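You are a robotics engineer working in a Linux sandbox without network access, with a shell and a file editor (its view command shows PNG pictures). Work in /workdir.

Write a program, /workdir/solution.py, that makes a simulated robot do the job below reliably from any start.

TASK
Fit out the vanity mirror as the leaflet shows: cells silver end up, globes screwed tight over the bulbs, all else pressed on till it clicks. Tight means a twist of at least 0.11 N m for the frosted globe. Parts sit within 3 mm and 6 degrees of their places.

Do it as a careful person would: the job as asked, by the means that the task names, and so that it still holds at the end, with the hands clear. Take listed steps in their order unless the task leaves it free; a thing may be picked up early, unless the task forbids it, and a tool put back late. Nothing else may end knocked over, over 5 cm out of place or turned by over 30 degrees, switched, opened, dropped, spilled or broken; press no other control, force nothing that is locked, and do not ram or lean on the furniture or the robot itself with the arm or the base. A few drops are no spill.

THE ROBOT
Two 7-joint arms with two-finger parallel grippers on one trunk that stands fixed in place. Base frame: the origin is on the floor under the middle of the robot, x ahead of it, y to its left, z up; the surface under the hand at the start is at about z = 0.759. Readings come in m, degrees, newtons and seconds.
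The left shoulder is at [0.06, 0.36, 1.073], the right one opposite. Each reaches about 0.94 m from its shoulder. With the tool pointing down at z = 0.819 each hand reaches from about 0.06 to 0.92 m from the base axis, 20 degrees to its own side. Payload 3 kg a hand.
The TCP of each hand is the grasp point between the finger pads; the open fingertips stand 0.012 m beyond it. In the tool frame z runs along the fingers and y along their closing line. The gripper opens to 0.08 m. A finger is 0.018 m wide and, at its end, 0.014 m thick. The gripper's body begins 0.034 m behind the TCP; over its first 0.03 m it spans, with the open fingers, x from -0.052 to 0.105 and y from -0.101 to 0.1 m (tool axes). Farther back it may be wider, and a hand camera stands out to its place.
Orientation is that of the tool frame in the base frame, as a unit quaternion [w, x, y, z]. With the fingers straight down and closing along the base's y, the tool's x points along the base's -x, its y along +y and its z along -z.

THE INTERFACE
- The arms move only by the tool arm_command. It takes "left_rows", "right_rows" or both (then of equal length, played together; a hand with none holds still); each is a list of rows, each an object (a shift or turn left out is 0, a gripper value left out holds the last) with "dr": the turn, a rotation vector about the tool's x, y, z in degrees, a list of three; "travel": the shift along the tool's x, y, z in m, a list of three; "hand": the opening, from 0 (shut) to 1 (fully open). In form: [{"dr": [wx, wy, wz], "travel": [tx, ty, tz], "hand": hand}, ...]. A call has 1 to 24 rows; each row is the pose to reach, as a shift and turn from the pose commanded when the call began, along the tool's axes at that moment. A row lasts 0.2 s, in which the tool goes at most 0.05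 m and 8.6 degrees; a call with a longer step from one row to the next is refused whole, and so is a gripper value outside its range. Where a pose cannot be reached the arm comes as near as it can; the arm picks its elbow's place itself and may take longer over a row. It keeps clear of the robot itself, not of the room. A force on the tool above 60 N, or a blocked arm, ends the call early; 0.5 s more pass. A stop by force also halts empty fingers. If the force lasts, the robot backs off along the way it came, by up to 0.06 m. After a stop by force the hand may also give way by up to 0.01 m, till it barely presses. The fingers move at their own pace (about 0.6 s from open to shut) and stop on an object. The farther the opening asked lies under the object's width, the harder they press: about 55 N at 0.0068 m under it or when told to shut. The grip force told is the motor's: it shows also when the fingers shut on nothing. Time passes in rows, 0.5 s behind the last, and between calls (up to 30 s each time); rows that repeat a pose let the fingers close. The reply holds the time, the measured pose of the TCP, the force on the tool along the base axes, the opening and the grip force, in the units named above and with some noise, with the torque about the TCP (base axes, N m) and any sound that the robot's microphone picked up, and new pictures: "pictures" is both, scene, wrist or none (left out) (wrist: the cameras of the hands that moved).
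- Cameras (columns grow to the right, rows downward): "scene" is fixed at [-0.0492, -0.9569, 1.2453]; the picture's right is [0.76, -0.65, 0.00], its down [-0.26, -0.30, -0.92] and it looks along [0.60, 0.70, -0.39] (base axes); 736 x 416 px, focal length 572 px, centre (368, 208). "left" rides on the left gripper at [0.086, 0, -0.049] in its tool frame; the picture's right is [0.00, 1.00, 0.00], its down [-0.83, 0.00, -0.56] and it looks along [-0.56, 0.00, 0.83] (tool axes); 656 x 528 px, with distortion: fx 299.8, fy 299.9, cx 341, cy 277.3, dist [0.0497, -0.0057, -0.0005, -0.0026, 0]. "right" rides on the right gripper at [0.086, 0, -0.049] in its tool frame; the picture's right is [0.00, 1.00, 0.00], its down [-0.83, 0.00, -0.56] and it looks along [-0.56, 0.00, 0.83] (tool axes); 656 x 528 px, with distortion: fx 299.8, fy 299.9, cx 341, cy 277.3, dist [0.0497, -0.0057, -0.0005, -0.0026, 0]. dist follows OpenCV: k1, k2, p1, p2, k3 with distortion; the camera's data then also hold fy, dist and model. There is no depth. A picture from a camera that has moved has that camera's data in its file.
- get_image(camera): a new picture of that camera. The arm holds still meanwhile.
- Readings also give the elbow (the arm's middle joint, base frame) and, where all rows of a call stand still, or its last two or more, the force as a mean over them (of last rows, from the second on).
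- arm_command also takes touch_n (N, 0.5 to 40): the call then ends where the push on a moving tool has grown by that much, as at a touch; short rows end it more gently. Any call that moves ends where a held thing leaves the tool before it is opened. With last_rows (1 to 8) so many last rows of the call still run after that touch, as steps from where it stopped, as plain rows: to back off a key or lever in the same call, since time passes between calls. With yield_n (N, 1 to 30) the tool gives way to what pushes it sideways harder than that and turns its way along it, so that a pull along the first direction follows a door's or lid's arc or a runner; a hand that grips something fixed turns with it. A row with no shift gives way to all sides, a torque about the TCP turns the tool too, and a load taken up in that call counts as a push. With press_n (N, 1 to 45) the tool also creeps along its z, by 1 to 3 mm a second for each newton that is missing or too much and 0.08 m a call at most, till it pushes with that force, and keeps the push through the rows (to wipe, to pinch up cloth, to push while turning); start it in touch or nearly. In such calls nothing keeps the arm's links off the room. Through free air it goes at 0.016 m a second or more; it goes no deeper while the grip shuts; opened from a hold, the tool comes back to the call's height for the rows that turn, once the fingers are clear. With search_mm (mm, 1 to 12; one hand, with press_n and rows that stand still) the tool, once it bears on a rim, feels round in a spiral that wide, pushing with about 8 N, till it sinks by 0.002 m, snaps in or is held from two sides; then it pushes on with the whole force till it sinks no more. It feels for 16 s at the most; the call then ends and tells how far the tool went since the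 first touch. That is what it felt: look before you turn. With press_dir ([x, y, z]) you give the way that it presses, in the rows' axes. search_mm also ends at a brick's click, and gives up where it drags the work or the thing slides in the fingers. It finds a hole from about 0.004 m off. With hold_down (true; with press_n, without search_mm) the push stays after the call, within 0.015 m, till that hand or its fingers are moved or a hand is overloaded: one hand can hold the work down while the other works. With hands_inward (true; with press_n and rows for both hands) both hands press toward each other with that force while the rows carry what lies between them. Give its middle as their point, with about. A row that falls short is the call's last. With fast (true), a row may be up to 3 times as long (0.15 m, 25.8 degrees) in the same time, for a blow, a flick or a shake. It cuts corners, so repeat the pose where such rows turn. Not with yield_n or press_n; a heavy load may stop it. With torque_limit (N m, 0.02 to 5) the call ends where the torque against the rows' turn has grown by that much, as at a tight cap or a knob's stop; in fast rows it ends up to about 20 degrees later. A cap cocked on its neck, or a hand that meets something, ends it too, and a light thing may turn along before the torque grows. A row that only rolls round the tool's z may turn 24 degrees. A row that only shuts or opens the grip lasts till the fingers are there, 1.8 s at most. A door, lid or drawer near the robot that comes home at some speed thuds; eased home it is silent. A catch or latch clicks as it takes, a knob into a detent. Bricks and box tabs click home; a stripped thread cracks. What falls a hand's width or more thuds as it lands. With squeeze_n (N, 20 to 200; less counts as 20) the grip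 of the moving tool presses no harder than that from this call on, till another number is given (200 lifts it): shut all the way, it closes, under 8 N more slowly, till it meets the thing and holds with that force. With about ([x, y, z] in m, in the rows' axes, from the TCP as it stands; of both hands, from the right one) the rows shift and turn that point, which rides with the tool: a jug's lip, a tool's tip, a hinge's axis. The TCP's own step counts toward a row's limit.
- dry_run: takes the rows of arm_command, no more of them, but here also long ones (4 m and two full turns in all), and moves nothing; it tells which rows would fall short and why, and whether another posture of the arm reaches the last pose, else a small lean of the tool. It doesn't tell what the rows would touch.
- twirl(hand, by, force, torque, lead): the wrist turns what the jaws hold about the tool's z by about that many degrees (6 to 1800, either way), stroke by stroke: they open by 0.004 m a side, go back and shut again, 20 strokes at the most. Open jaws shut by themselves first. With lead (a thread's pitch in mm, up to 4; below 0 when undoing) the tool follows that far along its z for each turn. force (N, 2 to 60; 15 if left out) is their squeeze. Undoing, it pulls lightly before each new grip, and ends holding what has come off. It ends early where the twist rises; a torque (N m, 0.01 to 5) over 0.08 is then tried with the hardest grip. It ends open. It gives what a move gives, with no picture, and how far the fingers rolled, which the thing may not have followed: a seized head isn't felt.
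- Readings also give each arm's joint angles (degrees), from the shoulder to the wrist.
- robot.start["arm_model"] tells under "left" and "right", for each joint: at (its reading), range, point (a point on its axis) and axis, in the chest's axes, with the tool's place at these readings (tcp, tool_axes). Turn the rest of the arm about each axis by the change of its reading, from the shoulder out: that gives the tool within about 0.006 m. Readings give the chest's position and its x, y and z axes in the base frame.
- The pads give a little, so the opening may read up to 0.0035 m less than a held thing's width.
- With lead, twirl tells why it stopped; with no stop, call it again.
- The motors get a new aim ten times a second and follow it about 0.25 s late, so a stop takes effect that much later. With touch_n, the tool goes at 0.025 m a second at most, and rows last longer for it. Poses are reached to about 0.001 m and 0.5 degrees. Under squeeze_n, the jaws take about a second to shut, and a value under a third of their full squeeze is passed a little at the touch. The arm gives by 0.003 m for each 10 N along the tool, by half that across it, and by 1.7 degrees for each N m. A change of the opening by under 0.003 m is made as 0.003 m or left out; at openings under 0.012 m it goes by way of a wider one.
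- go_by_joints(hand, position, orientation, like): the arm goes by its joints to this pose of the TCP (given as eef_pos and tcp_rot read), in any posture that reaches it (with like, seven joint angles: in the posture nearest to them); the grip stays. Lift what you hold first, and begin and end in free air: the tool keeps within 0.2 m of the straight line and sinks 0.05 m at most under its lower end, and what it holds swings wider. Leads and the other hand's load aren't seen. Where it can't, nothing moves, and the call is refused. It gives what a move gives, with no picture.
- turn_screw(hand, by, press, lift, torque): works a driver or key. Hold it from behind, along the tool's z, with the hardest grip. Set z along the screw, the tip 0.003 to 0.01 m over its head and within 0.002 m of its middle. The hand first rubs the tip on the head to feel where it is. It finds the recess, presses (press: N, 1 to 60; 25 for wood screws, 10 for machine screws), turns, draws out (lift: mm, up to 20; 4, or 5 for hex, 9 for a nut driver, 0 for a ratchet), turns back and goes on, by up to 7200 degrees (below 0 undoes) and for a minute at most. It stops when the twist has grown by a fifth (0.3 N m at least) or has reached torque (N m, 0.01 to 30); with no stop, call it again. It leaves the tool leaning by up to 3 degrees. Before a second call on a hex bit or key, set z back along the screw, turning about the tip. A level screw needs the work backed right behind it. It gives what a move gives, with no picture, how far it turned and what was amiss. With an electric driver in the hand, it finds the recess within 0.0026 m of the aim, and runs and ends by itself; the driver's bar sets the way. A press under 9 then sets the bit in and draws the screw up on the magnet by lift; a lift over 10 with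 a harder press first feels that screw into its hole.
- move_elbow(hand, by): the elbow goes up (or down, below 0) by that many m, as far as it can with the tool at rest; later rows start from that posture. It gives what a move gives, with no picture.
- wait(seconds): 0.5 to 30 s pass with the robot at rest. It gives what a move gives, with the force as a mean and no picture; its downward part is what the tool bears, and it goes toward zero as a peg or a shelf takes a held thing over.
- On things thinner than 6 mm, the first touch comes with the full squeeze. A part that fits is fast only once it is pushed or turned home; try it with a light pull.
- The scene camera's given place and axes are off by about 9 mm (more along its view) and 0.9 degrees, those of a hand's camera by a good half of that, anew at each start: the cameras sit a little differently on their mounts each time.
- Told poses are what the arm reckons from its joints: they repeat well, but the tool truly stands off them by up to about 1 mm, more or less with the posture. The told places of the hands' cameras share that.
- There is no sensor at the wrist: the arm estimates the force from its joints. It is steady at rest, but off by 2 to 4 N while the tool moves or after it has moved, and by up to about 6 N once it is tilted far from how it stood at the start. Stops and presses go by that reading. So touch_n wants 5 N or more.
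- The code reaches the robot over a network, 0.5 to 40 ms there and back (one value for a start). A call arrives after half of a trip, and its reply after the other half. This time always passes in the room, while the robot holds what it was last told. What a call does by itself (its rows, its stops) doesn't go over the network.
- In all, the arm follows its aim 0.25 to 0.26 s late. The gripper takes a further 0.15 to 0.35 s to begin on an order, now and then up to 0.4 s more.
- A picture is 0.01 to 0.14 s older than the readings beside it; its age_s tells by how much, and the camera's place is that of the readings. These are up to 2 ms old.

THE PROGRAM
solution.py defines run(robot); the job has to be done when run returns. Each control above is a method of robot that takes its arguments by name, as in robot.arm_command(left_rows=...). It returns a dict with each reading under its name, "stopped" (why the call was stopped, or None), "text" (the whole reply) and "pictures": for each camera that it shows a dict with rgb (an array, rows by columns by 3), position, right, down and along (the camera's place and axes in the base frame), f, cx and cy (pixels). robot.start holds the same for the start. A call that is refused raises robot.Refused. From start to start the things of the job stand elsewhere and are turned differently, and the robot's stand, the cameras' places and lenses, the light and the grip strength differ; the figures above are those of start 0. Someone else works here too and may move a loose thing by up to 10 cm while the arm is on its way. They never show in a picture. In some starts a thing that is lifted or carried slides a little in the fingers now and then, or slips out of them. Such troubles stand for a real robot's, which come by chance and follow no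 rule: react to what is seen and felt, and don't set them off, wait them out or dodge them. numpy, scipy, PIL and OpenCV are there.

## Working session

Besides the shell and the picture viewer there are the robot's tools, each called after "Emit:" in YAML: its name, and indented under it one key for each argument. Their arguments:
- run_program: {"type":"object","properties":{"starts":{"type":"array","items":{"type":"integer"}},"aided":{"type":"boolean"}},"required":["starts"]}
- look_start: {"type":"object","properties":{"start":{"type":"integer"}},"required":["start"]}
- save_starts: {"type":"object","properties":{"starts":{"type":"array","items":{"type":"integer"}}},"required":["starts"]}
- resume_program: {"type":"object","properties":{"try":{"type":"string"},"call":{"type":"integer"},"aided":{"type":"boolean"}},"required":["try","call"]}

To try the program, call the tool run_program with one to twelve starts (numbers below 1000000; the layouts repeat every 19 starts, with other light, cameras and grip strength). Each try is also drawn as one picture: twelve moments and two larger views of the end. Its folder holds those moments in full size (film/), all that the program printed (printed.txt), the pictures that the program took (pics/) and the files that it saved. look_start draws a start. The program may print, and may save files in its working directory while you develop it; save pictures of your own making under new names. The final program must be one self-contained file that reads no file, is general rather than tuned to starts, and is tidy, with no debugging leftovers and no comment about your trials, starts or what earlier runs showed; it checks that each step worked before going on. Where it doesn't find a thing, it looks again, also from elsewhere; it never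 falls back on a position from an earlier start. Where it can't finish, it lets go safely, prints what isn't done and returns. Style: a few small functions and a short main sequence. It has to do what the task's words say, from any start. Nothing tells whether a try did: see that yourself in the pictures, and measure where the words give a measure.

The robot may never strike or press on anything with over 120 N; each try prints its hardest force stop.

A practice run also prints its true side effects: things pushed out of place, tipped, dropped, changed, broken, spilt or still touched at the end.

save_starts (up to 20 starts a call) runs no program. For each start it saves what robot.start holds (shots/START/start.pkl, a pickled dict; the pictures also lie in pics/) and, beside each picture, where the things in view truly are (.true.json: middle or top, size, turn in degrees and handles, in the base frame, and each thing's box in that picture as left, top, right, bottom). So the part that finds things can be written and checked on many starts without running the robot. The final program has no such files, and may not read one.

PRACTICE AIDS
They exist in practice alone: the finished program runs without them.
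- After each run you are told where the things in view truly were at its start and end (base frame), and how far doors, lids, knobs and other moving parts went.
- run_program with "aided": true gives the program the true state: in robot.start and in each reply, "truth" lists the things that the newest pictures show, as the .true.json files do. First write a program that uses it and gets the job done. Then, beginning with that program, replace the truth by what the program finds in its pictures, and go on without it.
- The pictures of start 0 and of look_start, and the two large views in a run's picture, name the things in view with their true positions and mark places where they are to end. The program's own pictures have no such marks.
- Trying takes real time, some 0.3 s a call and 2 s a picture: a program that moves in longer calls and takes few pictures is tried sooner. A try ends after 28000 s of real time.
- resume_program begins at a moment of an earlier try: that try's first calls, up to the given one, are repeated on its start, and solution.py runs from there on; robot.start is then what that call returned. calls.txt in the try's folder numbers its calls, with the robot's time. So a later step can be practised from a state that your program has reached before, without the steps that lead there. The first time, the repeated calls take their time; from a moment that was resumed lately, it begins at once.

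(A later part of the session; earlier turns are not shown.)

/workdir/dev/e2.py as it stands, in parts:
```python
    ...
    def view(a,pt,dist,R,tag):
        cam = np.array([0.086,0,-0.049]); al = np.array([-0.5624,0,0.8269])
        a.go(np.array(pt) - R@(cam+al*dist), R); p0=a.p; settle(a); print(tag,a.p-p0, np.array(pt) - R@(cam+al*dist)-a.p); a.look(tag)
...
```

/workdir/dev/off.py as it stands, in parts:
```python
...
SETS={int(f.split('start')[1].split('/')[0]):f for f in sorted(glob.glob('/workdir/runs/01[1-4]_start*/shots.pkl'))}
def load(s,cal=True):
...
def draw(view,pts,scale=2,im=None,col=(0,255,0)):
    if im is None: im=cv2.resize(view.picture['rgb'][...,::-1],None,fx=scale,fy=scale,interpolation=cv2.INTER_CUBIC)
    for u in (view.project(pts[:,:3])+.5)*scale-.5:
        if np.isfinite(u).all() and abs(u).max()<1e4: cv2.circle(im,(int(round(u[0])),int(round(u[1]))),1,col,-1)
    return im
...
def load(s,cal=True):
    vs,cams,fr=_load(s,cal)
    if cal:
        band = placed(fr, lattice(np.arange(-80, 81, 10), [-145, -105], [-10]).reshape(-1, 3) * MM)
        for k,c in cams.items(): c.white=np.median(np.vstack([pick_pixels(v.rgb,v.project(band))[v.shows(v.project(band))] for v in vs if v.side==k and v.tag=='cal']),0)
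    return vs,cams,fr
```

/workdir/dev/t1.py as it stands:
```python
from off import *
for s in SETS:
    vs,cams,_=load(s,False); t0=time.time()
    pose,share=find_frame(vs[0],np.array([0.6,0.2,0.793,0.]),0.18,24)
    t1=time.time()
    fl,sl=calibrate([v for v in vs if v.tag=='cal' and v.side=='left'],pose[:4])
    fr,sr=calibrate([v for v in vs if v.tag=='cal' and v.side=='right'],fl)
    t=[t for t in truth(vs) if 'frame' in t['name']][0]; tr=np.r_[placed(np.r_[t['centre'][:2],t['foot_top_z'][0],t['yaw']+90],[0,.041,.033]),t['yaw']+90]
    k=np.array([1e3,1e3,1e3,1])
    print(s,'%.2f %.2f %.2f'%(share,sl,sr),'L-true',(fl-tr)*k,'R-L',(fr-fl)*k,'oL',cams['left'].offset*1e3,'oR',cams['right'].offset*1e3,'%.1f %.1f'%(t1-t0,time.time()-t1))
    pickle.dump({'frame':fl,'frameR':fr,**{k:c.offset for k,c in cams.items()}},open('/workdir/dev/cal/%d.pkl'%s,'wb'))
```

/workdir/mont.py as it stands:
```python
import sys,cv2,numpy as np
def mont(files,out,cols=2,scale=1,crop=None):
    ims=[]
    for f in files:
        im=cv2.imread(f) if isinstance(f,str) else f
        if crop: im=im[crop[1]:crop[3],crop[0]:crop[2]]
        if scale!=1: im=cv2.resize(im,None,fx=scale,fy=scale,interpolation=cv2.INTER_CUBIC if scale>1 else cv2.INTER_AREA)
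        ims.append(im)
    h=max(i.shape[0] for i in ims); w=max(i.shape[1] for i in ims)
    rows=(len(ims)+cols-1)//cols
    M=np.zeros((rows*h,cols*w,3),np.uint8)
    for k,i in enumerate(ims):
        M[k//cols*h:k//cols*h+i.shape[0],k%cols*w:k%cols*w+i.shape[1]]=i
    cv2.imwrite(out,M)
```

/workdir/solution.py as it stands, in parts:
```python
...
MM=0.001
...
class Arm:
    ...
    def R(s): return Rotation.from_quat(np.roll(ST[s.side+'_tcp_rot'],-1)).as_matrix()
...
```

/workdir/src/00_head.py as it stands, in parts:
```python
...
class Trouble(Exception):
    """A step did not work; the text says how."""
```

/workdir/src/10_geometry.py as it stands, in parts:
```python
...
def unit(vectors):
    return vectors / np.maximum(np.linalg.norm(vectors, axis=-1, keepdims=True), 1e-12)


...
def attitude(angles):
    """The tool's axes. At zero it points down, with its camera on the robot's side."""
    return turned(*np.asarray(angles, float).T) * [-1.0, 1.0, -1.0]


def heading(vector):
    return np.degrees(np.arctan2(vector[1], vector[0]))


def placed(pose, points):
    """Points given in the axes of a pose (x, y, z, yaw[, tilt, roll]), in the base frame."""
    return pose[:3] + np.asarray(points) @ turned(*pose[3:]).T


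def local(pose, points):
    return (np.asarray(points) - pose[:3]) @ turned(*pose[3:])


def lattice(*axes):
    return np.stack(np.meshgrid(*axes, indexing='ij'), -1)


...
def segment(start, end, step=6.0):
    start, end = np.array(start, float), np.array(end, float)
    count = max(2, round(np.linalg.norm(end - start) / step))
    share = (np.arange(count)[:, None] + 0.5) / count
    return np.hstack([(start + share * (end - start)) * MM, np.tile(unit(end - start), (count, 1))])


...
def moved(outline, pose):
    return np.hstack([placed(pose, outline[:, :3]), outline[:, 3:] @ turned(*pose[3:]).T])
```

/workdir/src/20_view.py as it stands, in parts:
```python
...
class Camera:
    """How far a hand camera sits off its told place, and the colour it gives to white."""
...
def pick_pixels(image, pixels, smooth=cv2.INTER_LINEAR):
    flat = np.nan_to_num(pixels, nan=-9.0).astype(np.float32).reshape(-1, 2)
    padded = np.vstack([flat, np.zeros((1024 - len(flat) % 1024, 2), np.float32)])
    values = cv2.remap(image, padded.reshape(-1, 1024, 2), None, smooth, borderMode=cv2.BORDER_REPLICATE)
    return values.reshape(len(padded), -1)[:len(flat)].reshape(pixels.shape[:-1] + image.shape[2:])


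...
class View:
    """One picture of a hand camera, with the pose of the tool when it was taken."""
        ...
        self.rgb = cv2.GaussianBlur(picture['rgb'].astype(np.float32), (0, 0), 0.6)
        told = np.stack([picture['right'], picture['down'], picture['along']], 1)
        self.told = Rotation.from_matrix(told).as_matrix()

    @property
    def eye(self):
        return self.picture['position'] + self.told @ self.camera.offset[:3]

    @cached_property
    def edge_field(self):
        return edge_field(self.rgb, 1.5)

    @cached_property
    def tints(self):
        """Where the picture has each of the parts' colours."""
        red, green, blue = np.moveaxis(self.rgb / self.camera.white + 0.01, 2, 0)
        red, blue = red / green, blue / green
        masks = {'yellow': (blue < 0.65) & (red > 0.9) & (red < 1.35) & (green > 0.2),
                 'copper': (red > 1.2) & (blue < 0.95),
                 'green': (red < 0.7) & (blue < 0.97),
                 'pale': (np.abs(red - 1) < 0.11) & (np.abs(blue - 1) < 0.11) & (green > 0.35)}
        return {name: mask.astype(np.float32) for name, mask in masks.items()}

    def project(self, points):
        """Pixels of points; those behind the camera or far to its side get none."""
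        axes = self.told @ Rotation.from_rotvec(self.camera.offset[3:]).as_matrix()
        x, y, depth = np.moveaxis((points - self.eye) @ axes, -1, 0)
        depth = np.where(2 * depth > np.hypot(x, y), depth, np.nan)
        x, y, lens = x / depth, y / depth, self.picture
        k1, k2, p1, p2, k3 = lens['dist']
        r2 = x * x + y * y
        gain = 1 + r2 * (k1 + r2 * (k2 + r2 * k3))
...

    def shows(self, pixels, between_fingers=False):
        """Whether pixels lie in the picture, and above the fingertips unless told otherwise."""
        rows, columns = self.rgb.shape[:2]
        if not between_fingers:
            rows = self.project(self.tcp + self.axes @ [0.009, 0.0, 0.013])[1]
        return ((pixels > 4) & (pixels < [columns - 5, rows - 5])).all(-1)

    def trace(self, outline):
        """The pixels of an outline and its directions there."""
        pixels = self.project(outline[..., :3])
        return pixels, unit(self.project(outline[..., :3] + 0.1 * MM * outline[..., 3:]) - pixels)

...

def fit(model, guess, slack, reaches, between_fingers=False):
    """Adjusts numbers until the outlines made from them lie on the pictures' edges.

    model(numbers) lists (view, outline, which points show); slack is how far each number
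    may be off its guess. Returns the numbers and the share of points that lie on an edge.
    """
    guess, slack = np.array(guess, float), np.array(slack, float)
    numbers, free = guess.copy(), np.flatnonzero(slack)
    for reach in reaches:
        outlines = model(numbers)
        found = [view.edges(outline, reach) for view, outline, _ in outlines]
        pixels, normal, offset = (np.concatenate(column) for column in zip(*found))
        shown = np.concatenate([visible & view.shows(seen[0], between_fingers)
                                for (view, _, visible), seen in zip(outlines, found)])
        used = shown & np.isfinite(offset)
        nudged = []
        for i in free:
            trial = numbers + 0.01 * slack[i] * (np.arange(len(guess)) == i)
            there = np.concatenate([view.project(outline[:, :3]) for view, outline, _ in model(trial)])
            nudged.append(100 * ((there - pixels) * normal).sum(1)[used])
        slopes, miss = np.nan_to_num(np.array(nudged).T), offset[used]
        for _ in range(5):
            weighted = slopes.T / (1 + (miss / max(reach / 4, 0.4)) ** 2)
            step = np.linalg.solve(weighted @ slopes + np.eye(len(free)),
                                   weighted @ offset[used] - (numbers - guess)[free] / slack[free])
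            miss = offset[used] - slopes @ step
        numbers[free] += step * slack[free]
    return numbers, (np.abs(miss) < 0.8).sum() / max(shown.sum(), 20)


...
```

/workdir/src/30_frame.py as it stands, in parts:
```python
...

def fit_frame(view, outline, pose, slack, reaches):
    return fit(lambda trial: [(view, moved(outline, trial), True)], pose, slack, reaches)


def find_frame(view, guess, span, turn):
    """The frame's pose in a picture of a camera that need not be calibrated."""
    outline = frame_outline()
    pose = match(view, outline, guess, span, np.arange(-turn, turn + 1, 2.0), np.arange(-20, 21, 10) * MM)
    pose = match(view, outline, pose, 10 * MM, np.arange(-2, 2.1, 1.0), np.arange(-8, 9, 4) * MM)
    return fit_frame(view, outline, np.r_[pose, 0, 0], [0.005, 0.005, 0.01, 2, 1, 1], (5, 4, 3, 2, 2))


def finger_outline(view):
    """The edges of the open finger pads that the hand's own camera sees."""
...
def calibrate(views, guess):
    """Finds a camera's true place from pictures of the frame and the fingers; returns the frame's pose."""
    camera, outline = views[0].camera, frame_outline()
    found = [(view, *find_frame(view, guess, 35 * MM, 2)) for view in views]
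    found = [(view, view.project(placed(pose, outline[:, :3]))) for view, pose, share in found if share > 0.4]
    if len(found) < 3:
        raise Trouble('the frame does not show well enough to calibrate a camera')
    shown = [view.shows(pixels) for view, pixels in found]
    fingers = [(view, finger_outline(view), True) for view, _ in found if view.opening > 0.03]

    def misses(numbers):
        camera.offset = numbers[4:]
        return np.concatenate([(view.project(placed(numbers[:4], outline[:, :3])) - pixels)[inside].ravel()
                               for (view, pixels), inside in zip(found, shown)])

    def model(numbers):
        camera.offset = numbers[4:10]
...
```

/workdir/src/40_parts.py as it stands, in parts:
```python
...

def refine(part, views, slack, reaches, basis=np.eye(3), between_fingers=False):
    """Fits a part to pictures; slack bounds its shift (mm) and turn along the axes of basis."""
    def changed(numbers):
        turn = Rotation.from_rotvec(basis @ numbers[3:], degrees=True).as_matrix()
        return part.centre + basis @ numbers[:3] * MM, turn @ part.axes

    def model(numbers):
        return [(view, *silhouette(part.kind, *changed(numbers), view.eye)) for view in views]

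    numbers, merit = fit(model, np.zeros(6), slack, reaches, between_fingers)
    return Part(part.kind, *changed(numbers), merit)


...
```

View /workdir/v/a.png

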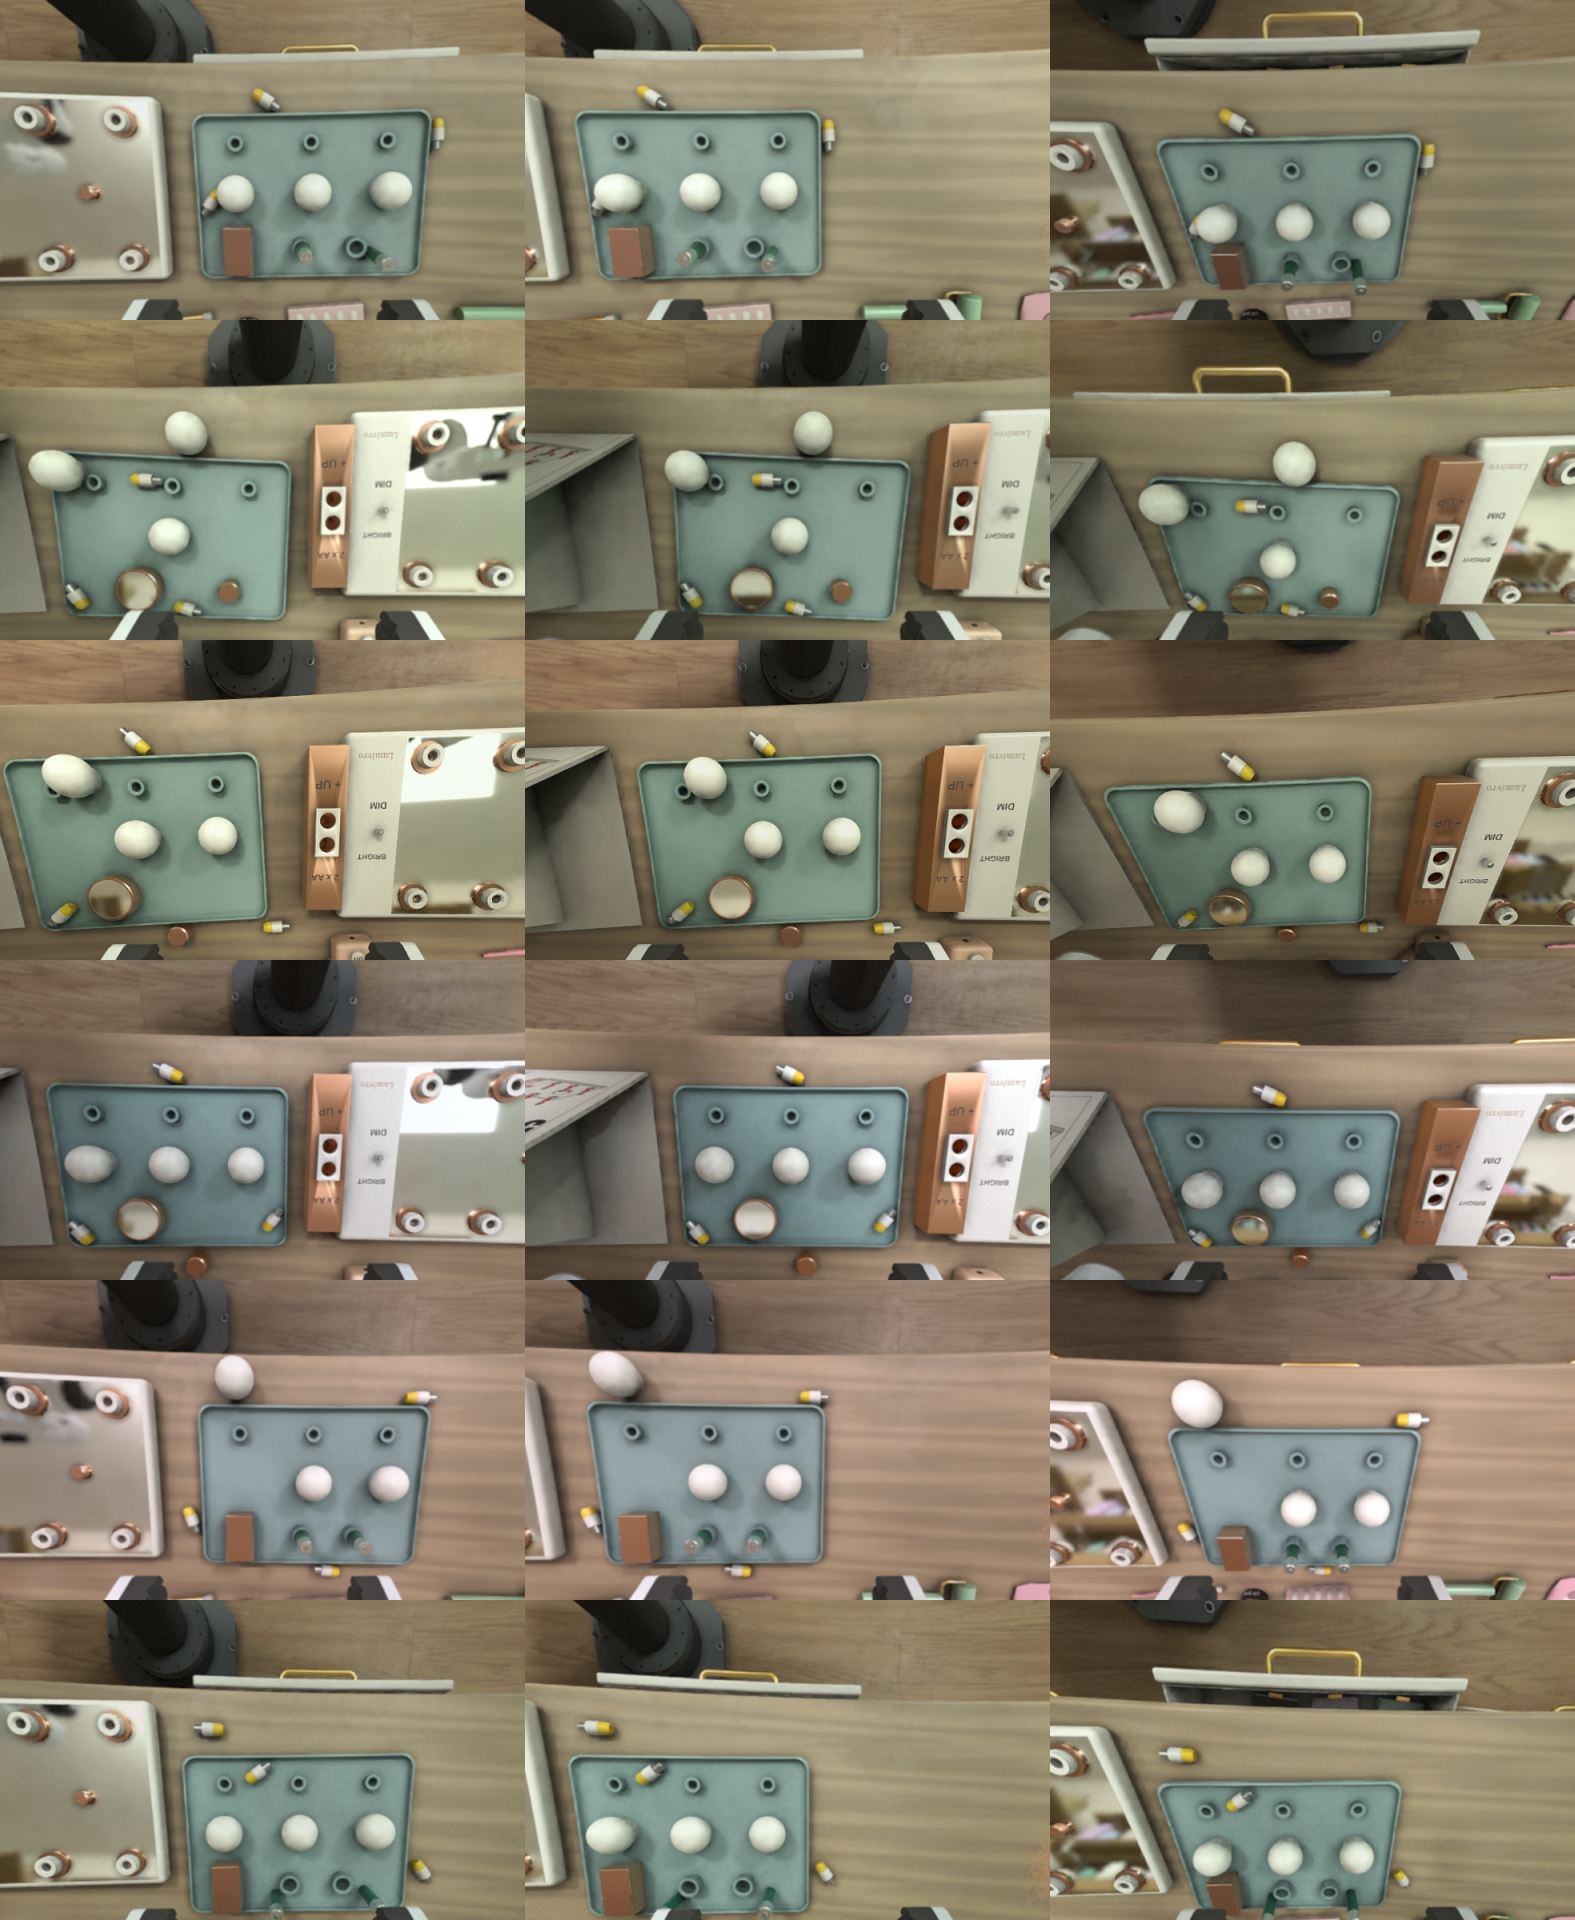

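```bash
cd /workdir; python3 - <<'E'
p='src/20_view.py'; s=open(p).read()
a=s.index("    def shows(self"); b=s.index("    def trace(self")
s=s[:a]+'''    @cached_property
    def open_sight(self):
        """The pixels that are neither at the picture's border nor on a finger."""
        mask = np.zeros(self.rgb.shape[:2], np.float32)
        mask[5:-5, 5:-5] = 1
        for side in (-1, 1):
            corners = [(x, side * (self.opening / 2 / MM + y), z) for x in (-10, 10)
                       for y, z in ((-1, 13), (15, 13), (-1, -34), (28, -22), (28, -34))]
            pixels = self.project(self.tcp + np.array(corners) * MM @ self.axes.T)
            cv2.fillConvexPoly(mask, cv2.convexHull(pixels.astype(np.int32)), 0)
        return mask

    def shows(self, pixels):
        return pick_pixels(self.open_sight, pixels, cv2.INTER_NEAREST) > 0

'''+s[b:]
s=s.replace("def fit(model, guess, slack, reaches, between_fingers=False):","def fit(model, guess, slack, reaches, fingers_too=False):")
s=s.replace("visible & view.shows(seen[0], between_fingers)","visible & (view.shows(seen[0]) | fingers_too)")
open(p,'w').write(s)
p='src/30_frame.py'; s=open(p).read()
s=s.replace("(view, finger_outline(view), True)","(view, finger_outline(view), True)")
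open(p,'w').write(s)
p='src/40_parts.py'; s=open(p).read()
s=s.replace(", basis=np.eye(3), between_fingers=False):",", basis=np.eye(3)):").replace("slack, reaches, between_fingers)","slack, reaches)")
open(p,'w').write(s)
p='src/10_geometry.py'; s=open(p).read()
s=s.replace("return np.degrees(np.arctan2(vector[1], vector[0]))","return np.degrees(np.arctan2(vector[..., 1], vector[..., 0]))")
open(p,'w').write(s)
open('src/60_arm.py','w').write('''# ---------------------------------------------------------------- the arms

FULL_OPENING = 0.08
CAMERA_PLACE, CAMERA_SIGHT = np.array([0.086, 0.0, -0.049]), np.array([-0.5624, 0.0, 0.8269])
WRIST_BEHIND, WRIST_ASIDE, STRETCH = 0.2069, 0.088, 0.708
OVER_ALL = 1.12


class Arm:
    """One arm. A pose is the TCP's place followed by the three angles of its attitude."""

    def __init__(self, robot, side, readings):
        self.robot, self.side, self.readings = robot, side, readings
        self.sign = 1 if side == 'left' else -1
        self.shoulder = np.array([0.06, 0.36 * self.sign, 1.073])
        self.camera = Camera()

    def read(self, name):
        return np.array(self.readings[f'{self.side}_{name}'], float)

    @property
    def tcp(self):
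        return self.read('eef_pos')

    @property
    def axes(self):
        return Rotation.from_quat(np.roll(self.read('tcp_rot'), -1)).as_matrix()

    @property
    def pose(self):
        return self.unwound(np.r_[self.tcp, angles_of(self.axes)])

    def wrist_turn(self, poses):
        """How far the last joint stands off the middle of its range."""
        return (poses[..., 3] - heading(poses[..., :3] - self.shoulder) + 45 * self.sign + 180) % 360 - 180

    def unwound(self, pose):
        yaw = heading(pose[:3] - self.shoulder) - 45 * self.sign + self.wrist_turn(pose)
        return np.r_[pose[:3], yaw, pose[4:]]

    def wrist(self, poses):
        """Where the forearm ends."""
        along = attitude(poses[..., 3:])[..., 2]
        behind = poses[..., :3] - WRIST_BEHIND * along
        return behind + WRIST_ASIDE * unit(np.cross(np.cross(along, self.shoulder - behind), along))

    def within_stretch(self, poses):
        return np.linalg.norm(self.wrist(poses) - self.shoulder, axis=-1) < STRETCH

    def reaches(self, poses):
        return self.within_stretch(poses) & (np.abs(self.wrist_turn(poses)) < 148)

    def command(self, rows, **options):
        reply = self.robot.arm_command(**{f'{self.side}_rows': rows}, **options)
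        self.readings.update(reply)
        return reply

    def follow(self, *poses, **options):
        """Goes through poses in straight lines; returns why it stopped early, if it did."""
        path = [self.pose]
        for pose in map(self.unwound, poses):
            change = pose - path[-1]
            count = int(max(np.linalg.norm(change[:3]) / 0.045, np.abs(change[3:]).sum() / 8)) + 1
            path += [*np.linspace(path[-1], pose, count + 1)[1:], pose]
        for first in range(0, len(path) - 1, 24):
            origin, axes = path[first][:3], attitude(path[first][3:])
            rows = [{'travel': ((pose[:3] - origin) @ axes).tolist(),
                     'dr': Rotation.from_matrix(axes.T @ attitude(pose[3:])).as_rotvec(degrees=True).tolist()}
                    for pose in path[first + 1:first + 25]]
            stopped = self.command(rows, **options)['stopped']
            if stopped:
                return stopped
        return None

    def move(self, *poses, within=3 * MM):
        """Goes through free air to the last pose, and corrects what it misses it by."""
        for route in (poses, poses[-1:], poses[-1:]):
            stopped = self.follow(*route)
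            if stopped:
                raise Trouble(f'the {self.side} arm was stopped: {stopped}')
            if np.linalg.norm(self.tcp - poses[-1][:3]) < within:
                return

    def cross(self, pose, height):
        """Rises to a height, goes over the pose and sinks to it."""
        here = self.pose
        self.move(np.r_[here[:2], max(here[2], height), here[3:]], np.r_[pose[:2], max(pose[2], height), pose[3:]], pose)

    def grip(self, opening):
        self.command([{'hand': float(np.clip(opening / FULL_OPENING, 0, 1))}, {}])

    def park(self):
        self.cross(np.array([0.3, 0.42 * self.sign, OVER_ALL, 0, 0, 0]), OVER_ALL)

    def look(self):
        picture = self.robot.get_image(camera=self.side)['pictures'][self.side]
        return View(self.camera, picture, self.tcp, self.axes, float(self.read('grip_width')))

    def vantage(self, point, distance, angles):
        """The pose whose camera looks at a point, drawn back as far as the arm's length demands."""
        pose = np.r_[point - attitude(angles) @ (CAMERA_PLACE + distance * CAMERA_SIGHT), angles]
        while not self.within_stretch(pose) and pose[0] > 0.2:
            pose[0] -= 5 * MM
        return pose

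    def tour(self, frame, stations):
        """Takes a picture from each station: a spot (mm, by the frame), a distance and an attitude."""
        views = []
        for spot, distance, angles in stations:
            pose = self.vantage(placed(frame, np.array(spot) * MM), distance, np.add(angles, [frame[3], 0, 0]))
            self.cross(pose, min(self.tcp[2], pose[2]) if views else max(self.tcp[2], pose[2]))
            views.append(self.look())
        return views


''')
p='src/10_geometry.py'; s=open(p).read()
s=s.replace('''def heading(vector):''','''def angles_of(axes):
    return Rotation.from_matrix(axes * [-1.0, 1.0, -1.0]).as_euler('ZYX', degrees=True)


def heading(vector):''')
open(p,'w').write(s)
E
cat > dev/g1.py <<'E'
import pickle
CAL = {'left': [((0, -30, 0), 0.26, (0, 25, 0)), ((0, -30, 0), 0.22, (-75, 10, 0)), ((0, -30, 0), 0.20, (0, -5, 0)),
                ((0, -30, 0), 0.22, (70, 10, 0)), ((0, -60, 0), 0.24, (0, 20, 20))],
       'right': [((0, -90, 0), 0.25, (80, 5, 0)), ((0, -110, 0), 0.23, (130, 10, 0)), ((0, -100, 0), 0.25, (180, 20, 0)),
                 ((0, -110, 0), 0.22, (30, 5, 0))]}
SUR = {'left': [((40, 180, -33), 0.28, (0, 15, 0)), ((40, 360, -33), 0.28, (0, 15, 0)),
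                ((50, 350, -33), 0.28, (-180, 22, 0)), ((50, 170, -33), 0.28, (-180, 22, 0)), ((50, -20, -33), 0.28, (-180, 22, 0))],
       'right': [((40, -220, -33), 0.28, (0, 15, 0)), ((40, -340, -33), 0.29, (0, 15, 0)),
                 ((50, -340, -33), 0.29, (180, 22, 0)), ((50, -210, -33), 0.28, (180, 22, 0))]}
def run(robot):
    readings = dict(robot.start); L, R = Arm(robot, 'left', readings), Arm(robot, 'right', readings); SH=[]
    gi=robot.get_image; TR=[]
    def keep(views, tag, arm):
        for v in views: SH.append(dict(v.picture, p=v.tcp, R=v.axes, w=v.opening, tag=tag, side=arm.side))
        return views
    class Rb:
        def __getattr__(s,n): return getattr(robot,n)
        def get_image(s,camera):
            r=robot.get_image(camera=camera); r['pictures'][camera]=dict(r['pictures'][camera],truth=r.get('truth')); return r
    L.robot=R.robot=Rb()
    R.park()
    L.move(np.array([0.52, 0.2, 1.05, 0, 20, 0]))
    frame, share = find_frame(keep([L.look()], 'over', L)[0], np.array([0.6, 0.2, 0.793, 0.]), 0.18, 24)
    frame=frame[:4]
    for arm in (L, R):
        vs = arm.tour(frame, CAL[arm.side][:2]); arm.grip(0.04); vs += arm.tour(frame, CAL[arm.side][2:]); arm.grip(0.08)
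        keep(vs, 'cal', arm)
        keep(arm.tour(frame, SUR[arm.side]), 'tray', arm)
        if arm is R: keep(arm.tour(frame, [((0, -450, 80), 0.3, (-70, 0, 0))]), 'leaf', arm)
        arm.park()
    pickle.dump(SH, open('shots.pkl', 'wb'))
E
cat src/*.py dev/g1.py > solution.py; cd dev; python3 t1.py | cut -c1-150
```

```text
20 0.89 0.85 0.84 L-true [ 0.31  0.61  0.47 -0.29] R-L [ 1.06  0.29 -0.63 -0.08] oL [-4.11  1.27  0.31 -0.87  0.18  1.52] oR [ 0.45  2.63 -1.74  3.8  
24 0.90 0.87 0.82 L-true [-1.05 -0.19 -0.46  0.35] R-L [-0.02  0.83 -0.03 -0.  ] oL [ 2.38 -0.71 -0.13 -9.23  8.27 -1.96] oR [-2.43  3.56 -4.14 -5.01 
19 0.90 0.86 0.86 L-true [0.3  0.47 1.11 0.33] R-L [ 0.23  0.17 -0.68 -0.16] oL [  0.74  -2.22   4.83 -10.53   1.31  -8.84] oR [  1.75  -2.59  -6.25  
21 0.81 0.83 0.80 L-true [-0.16 -0.2   0.5   0.35] R-L [ 0.6   0.12  0.2  -0.1 ] oL [ 2.77 -1.82 -0.59  5.87 -2.15  4.7 ] oR [-0.78 -2.56 -1.04  3.26 
22 0.91 0.86 0.84 L-true [-0.47  0.77  0.18 -0.3 ] R-L [ 0.99 -0.61 -0.22 -0.24] oL [ -5.4   -0.24 -10.12  -5.24  -4.73   4.17] oR [ -1.41   0.55   8.
25 0.81 0.84 0.80 L-true [-0.63  0.53 -0.12  0.34] R-L [ 0.36 -0.89 -0.18 -0.2 ] oL [-3.35  3.8  -1.29 10.61  2.28 -3.17] oR [-1.24  6.28  2.5  -2.01 
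28 0.87 0.84 0.83 L-true [ 0.43 -1.03  0.58  0.23] R-L [ 0.5   0.06 -1.4  -0.22] oL [ 1.71 -0.59 -0.37 -3.19  7.85  4.19] oR [  1.29   3.82   5.15 -15
29 0.87 0.87 0.86 L-true [ 0.68  0.4   0.34 -0.06] R-L [ 0.2  -0.81 -0.03 -0.27] oL [-0.61 -0.58  3.89 -5.7   3.12 -3.49] oR [ 3.31  2.34  4.13 -7.3  
31 0.82 0.80 0.84 L-true [-0.49  0.11 -0.38 -0.12] R-L [ 1.37 -0.26  0.25 -0.25] oL [ 4.94  0.72 -8.35 -7.2  10.59 -8.52] oR [  0.84  -0.55  -3.14 -10
34 0.81 0.87 0.78 L-true [-0.43  0.5   0.77  0.31] R-L [ 0.2  -0.3   0.27  0.02] oL [  1.    -5.9    1.33  -8.61 -13.27   5.44] oR [-1.12 -1.22 15.46 
36 0.80 0.84 0.84 L-true [-0.72 -0.8   0.42  0.53] R-L [ 0.85 -0.07 -0.42 -0.22] oL [-2.31 -0.3  -2.47  4.89  7.71  2.85] oR [ 4.66 -1.71  5.57 -2.67 
37 0.83 0.82 0.81 L-true [-0.86  0.59  0.31  0.42] R-L [-0.31 -0.03  0.28 -0.16] oL [-2.23  3.56 -8.72  0.2  -2.14 -7.59] oR [ 2.39  1.35 -7.52  6.75 
```

Emit:
run_program:
  starts: [0,1]
  aided: true

```text
start 0: the program ran to its end; ended at 98 s after 52 calls; force stops 0; side effects: none; picture: runs/014_start0/film.png
truly, at the start (base frame, m): vanity mirror frame middle [0.581, 0.14, 0.779], turned -87.0 degrees; battery cell middle [0.48, 0.555, 0.789], turned 54.0 degrees; battery cell middle [0.598, 0.43, 0.789], turned 81.0 degrees; small bulb middle [0.674, -0.142, 0.771], turned -76.0 degrees; small bulb middle [0.597, 0.314, 0.766], turned -26.0 degrees; small bulb middle [0.496, -0.042, 0.766], turned 170.0 degrees; small bulb middle [0.509, 0.367, 0.78], turned -87.0 degrees; small bulb middle [0.538, -0.156, 0.771], turned 72.0 degrees; frosted globe middle [0.552, 0.529, 0.784], turned -87.0 degrees; frosted globe middle [0.602, -0.083, 0.784], turned -88.0 degrees; frosted globe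 middle [0.556, 0.449, 0.784], turned -87.0 degrees; frosted globe middle [0.605, -0.163, 0.784], turned -88.0 degrees; frosted globe middle [0.561, 0.37, 0.784], turned -87.0 degrees; frosted globe middle [0.572, -0.265, 0.784], turned 13.0 degrees; battery cover middle [0.622, 0.373, 0.776], turned -87.0 degrees; dimmer knob middle [0.546, -0.198, 0.772], turned -134.0 degrees
truly, at the end (base frame, m): vanity mirror frame middle [0.581, 0.14, 0.779], turned -87.0 degrees; battery cell middle [0.48, 0.555, 0.789], turned 54.0 degrees; battery cell middle [0.598, 0.43, 0.789], turned 81.0 degrees; small bulb middle [0.674, -0.142, 0.771], turned -76.0 degrees; small bulb middle [0.597, 0.314, 0.766], turned -26.0 degrees; small bulb middle [0.496, -0.042, 0.766], turned 170.0 degrees; small bulb middle [0.509, 0.367, 0.78], turned -87.0 degrees; small bulb middle [0.538, -0.156, 0.771], turned 72.0 degrees; frosted globe middle [0.552, 0.529, 0.784], turned -87.0 degrees; frosted globe middle [0.602, -0.083, 0.784], turned -88.0 degrees; frosted globe middle [0.556, 0.449, 0.784], turned -87.0 degrees; frosted globe middle [0.605, -0.163, 0.784], turned -88.0 degrees; frosted globe middle [0.561, 0.37, 0.784], turned -87.0 degrees; frosted globe middle [0.572, -0.265, 0.784], turned 13.0 degrees; battery cover middle [0.622, 0.373, 0.776], turned -87.0 degrees; dimmer knob middle [0.546, -0.198, 0.772], turned -134.0 degrees

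start 1: the program ran to its end; ended at 100 s after 52 calls; force stops 0; side effects: none; picture: runs/014_start1/film.png
truly, at the start (base frame, m): vanity mirror frame middle [0.538, 0.188, 0.774], turned -80.0 degrees; battery cell middle [0.533, 0.592, 0.784], turned -158.0 degrees; battery cell middle [0.541, 0.478, 0.784], turned -81.0 degrees; small bulb middle [0.467, -0.093, 0.76], turned -97.0 degrees; small bulb middle [0.435, 0.356, 0.765], turned 105.0 degrees; small bulb middle [0.534, 0.001, 0.76], turned -22.0 degrees; small bulb middle [0.585, 0.522, 0.76], turned -20.0 degrees; small bulb middle [0.517, -0.088, 0.765], turned -160.0 degrees; frosted globe middle [0.465, 0.557, 0.779], turned -81.0 degrees; frosted globe middle [0.566, -0.055, 0.779], turned -81.0 degrees; frosted globe middle [0.478, 0.478, 0.779], turned -81.0 degrees; frosted globe middle [0.648, -0.098, 0.779], turned 101.0 degrees; frosted globe middle [0.491, 0.399, 0.779], turned -81.0 degrees; frosted globe middle [0.487, -0.189, 0.774], turned 151.0 degrees; battery cover middle [0.552, 0.409, 0.771], turned -81.0 degrees; dimmer knob middle [0.645, -0.03, 0.767], turned -118.0 degrees
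truly, at the end (base frame, m): vanity mirror frame middle [0.538, 0.188, 0.774], turned -80.0 degrees; battery cell middle [0.533, 0.592, 0.784], turned -158.0 degrees; battery cell middle [0.541, 0.478, 0.784], turned -81.0 degrees; small bulb middle [0.467, -0.093, 0.76], turned -97.0 degrees; small bulb middle [0.534, 0.001, 0.76], turned -22.0 degrees; small bulb middle [0.585, 0.522, 0.76], turned -20.0 degrees; small bulb middle [0.517, -0.088, 0.765], turned -160.0 degrees; frosted globe middle [0.465, 0.557, 0.779], turned -81.0 degrees; frosted globe middle [0.566, -0.055, 0.779], turned -81.0 degrees; frosted globe middle [0.478, 0.478, 0.779], turned -81.0 degrees; frosted globe middle [0.648, -0.098, 0.779], turned 101.0 degrees; frosted globe middle [0.491, 0.399, 0.779], turned -81.0 degrees; frosted globe middle [0.487, -0.189, 0.774], turned 151.0 degrees; battery cover middle [0.552, 0.409, 0.771], turned -81.0 degrees; dimmer knob middle [0.645, -0.03, 0.767], turned -118.0 degrees; magnifying mirror middle [0.646, -0.163, 0.767], turned -81.0 degrees
truly, parts that move: brush washer button slides from 0 (shut) to 4 (open) mm: -0 at the start, -0 to -0 on the way, -0 at the end
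```

```bash
cd /workdir/dev; cat > t1.py <<'E'
from off import *
for s in SETS:
    if os.path.exists('/workdir/dev/cal/%d.pkl'%s): continue
    vs,cams,_=load(s,False); t0=time.time()
    pose,share=find_frame(vs[0],np.array([0.6,0.2,0.793,0.]),0.18,24)
    fl,sl=calibrate([v for v in vs if v.tag=='cal' and v.side=='left'],pose[:4])
    fr,sr=calibrate([v for v in vs if v.tag=='cal' and v.side=='right'],fl)
    print(s,'%.2f %.2f %.2f'%(share,sl,sr),'R-L',(fr-fl)*[1e3,1e3,1e3,1])
    pickle.dump({'frame':fl,'frameR':fr,**{k:c.offset for k,c in cams.items()}},open('/workdir/dev/cal/%d.pkl'%s,'wb'))
E
python3 t1.py; cat > u1.py <<'E'
from off import *
vs,cams,fr=load(1)
ims=[v.picture['rgb'][...,::-1] for v in vs if v.tag in('tray','leaf')]
mont(ims,'../v/a.png',4,0.7)
E
python3 u1.py
```

```text
0 0.83 0.83 0.76 R-L [-0.4   0.01 -0.01 -0.27]
1 0.88 0.86 0.81 R-L [ 0.1   0.06 -0.28 -0.04]
```

View /workdir/v/a.png

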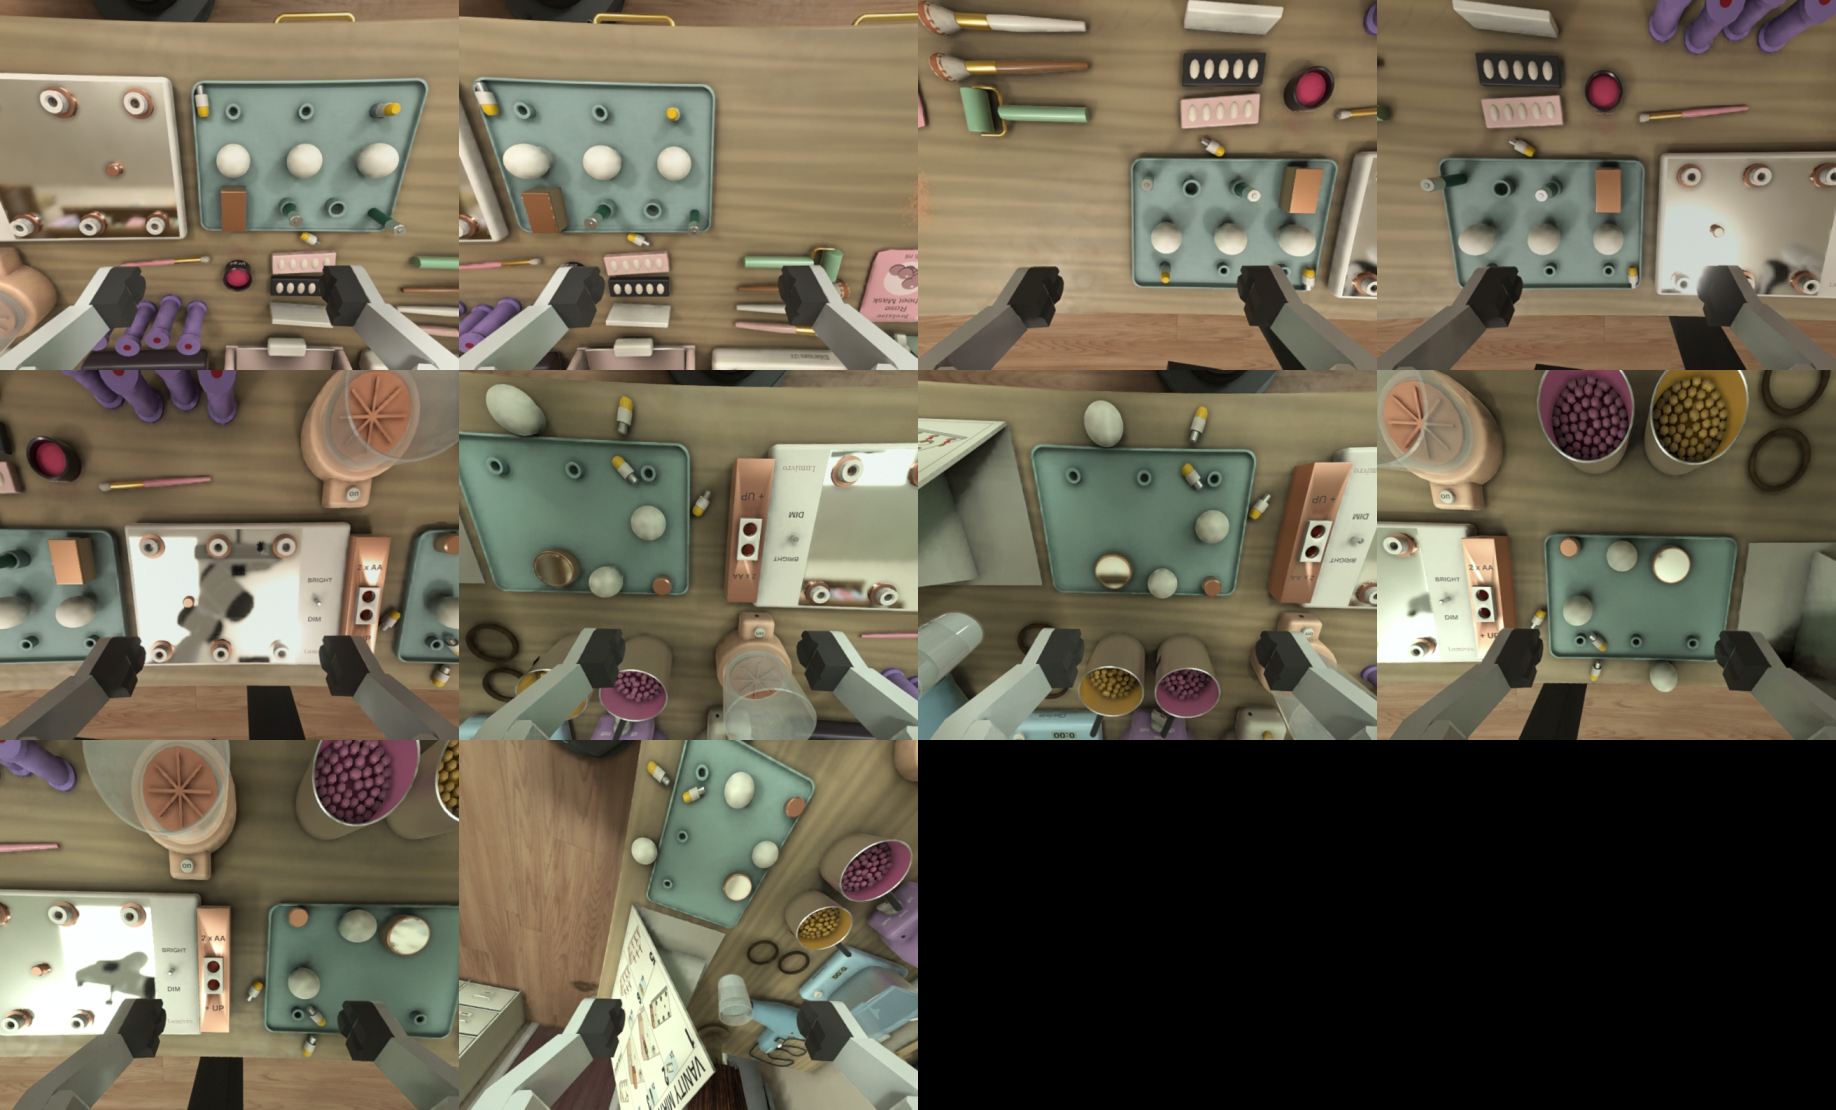

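```bash
cd /workdir/dev; cat >> off.py <<'E'
def ray(v,uv):
    p=v.picture; K=np.array([[p['f'],0,p['cx']],[0,p['fy'],p['cy']],[0,0,1]])
    n=cv2.undistortPoints(np.array(uv,float).reshape(-1,1,2),K,np.array(p['dist'])).ravel()
    return v.told@Rotation.from_rotvec(v.camera.offset[3:]).as_matrix()@np.r_[n,1]
def onz(v,uv,z):
    d=ray(v,uv); return v.eye+d*(z-v.eye[2])/d[2]
E
cat > u4.py <<'E'
from off import *
vs,cams,fr=load(1); v=vs[-1]; z=fr[2]-.033
a,b=onz(v,(248.6,238.6),z),onz(v,(380,274),z); print(local(fr,a)*1e3,local(fr,b)*1e3,heading(b-a)-fr[3],np.linalg.norm(b-a))
n=np.cross(UP,b-a); d=ray(v,(367,477)); t=v.eye+d*((a-v.eye)@n)/(d@n); L=np.r_[a,heading(b-a)]; print(local(L,t)*1e3)
print(local(L,onz(v,(215,430),z))*1e3, local(L,onz(v,(335,370),z))*1e3)
o=np.vstack([segment([0,0,0],[195,0,0]),segment([0,0,0],local(L,t)*1e3),segment([0,0,0],[0,-380,0]),segment([195,0,0],[195,-100,0])])
ims=[draw(w,moved(o,L),1) for w in (vs[-1],vs[-3],vs[-4])]
# stereo
def sweep(views,frame,xs,ys,levels):
    best=np.zeros((len(xs),len(ys))); out=[]
    for h in levels:
        P=placed(frame,lattice(xs,ys,[h-33])[:,:,0]*MM); G=[];S=[]
        for v in views:
            px=v.project(P); im=pick_pixels(v.rgb/v.camera.white.astype(np.float32),px)
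            g=im-cv2.GaussianBlur(im,(0,0),1.5); s=cv2.erode(v.shows(px).astype(np.float32),np.ones((7,7)))
            G.append(g/np.sqrt(cv2.blur((g*g).sum(2),(7,7))+2e-4)[...,None]*s[...,None]); S.append(s)
        G=np.array(G); n=np.sum(S,0)
        c=cv2.blur(((G.sum(0)**2).sum(2)-(G**2).sum((0,3))).astype(np.float32),(7,7))/np.maximum(n*(n-1),10)
        out.append(c)
    return np.array(out)
for s in (1,0):
    vs,cams,fr=load(s); t0=time.time(); lv=np.arange(0,180,4)
    C=sweep([v for v in vs if v.tag in('tray','leaf')],fr,np.arange(60,300,2),np.arange(-560,560,2),lv); print(time.time()-t0)
    H=np.where(C.max(0)>0.35,lv[C.argmax(0)],-1)
    im=cv2.applyColorMap(np.clip(H*1.4,0,255).astype(np.uint8),cv2.COLORMAP_JET); im[H<0]=0
    cv2.imwrite('../v/h%d.png'%s,cv2.resize(im,None,fx=3,fy=3,interpolation=0))
mont(ims,'../v/b.png',3,560/656)
mont(['../v/b.png','../v/h1.png','../v/h0.png'],'../v/a.png',1)
E
python3 u4.py
```

```text
[-116.13 -519.23  -33.  ] [  72.83 -507.82  -33.  ] 3.4544781302700667 0.18930870210171102
[150.46   0.   267.13]
[  -4.94 -496.84    0.  ] [ 188.88 -225.73    0.  ]
3.6689341068267822
3.590851068496704<string>:166: RuntimeWarning: invalid value encountered in cast
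```

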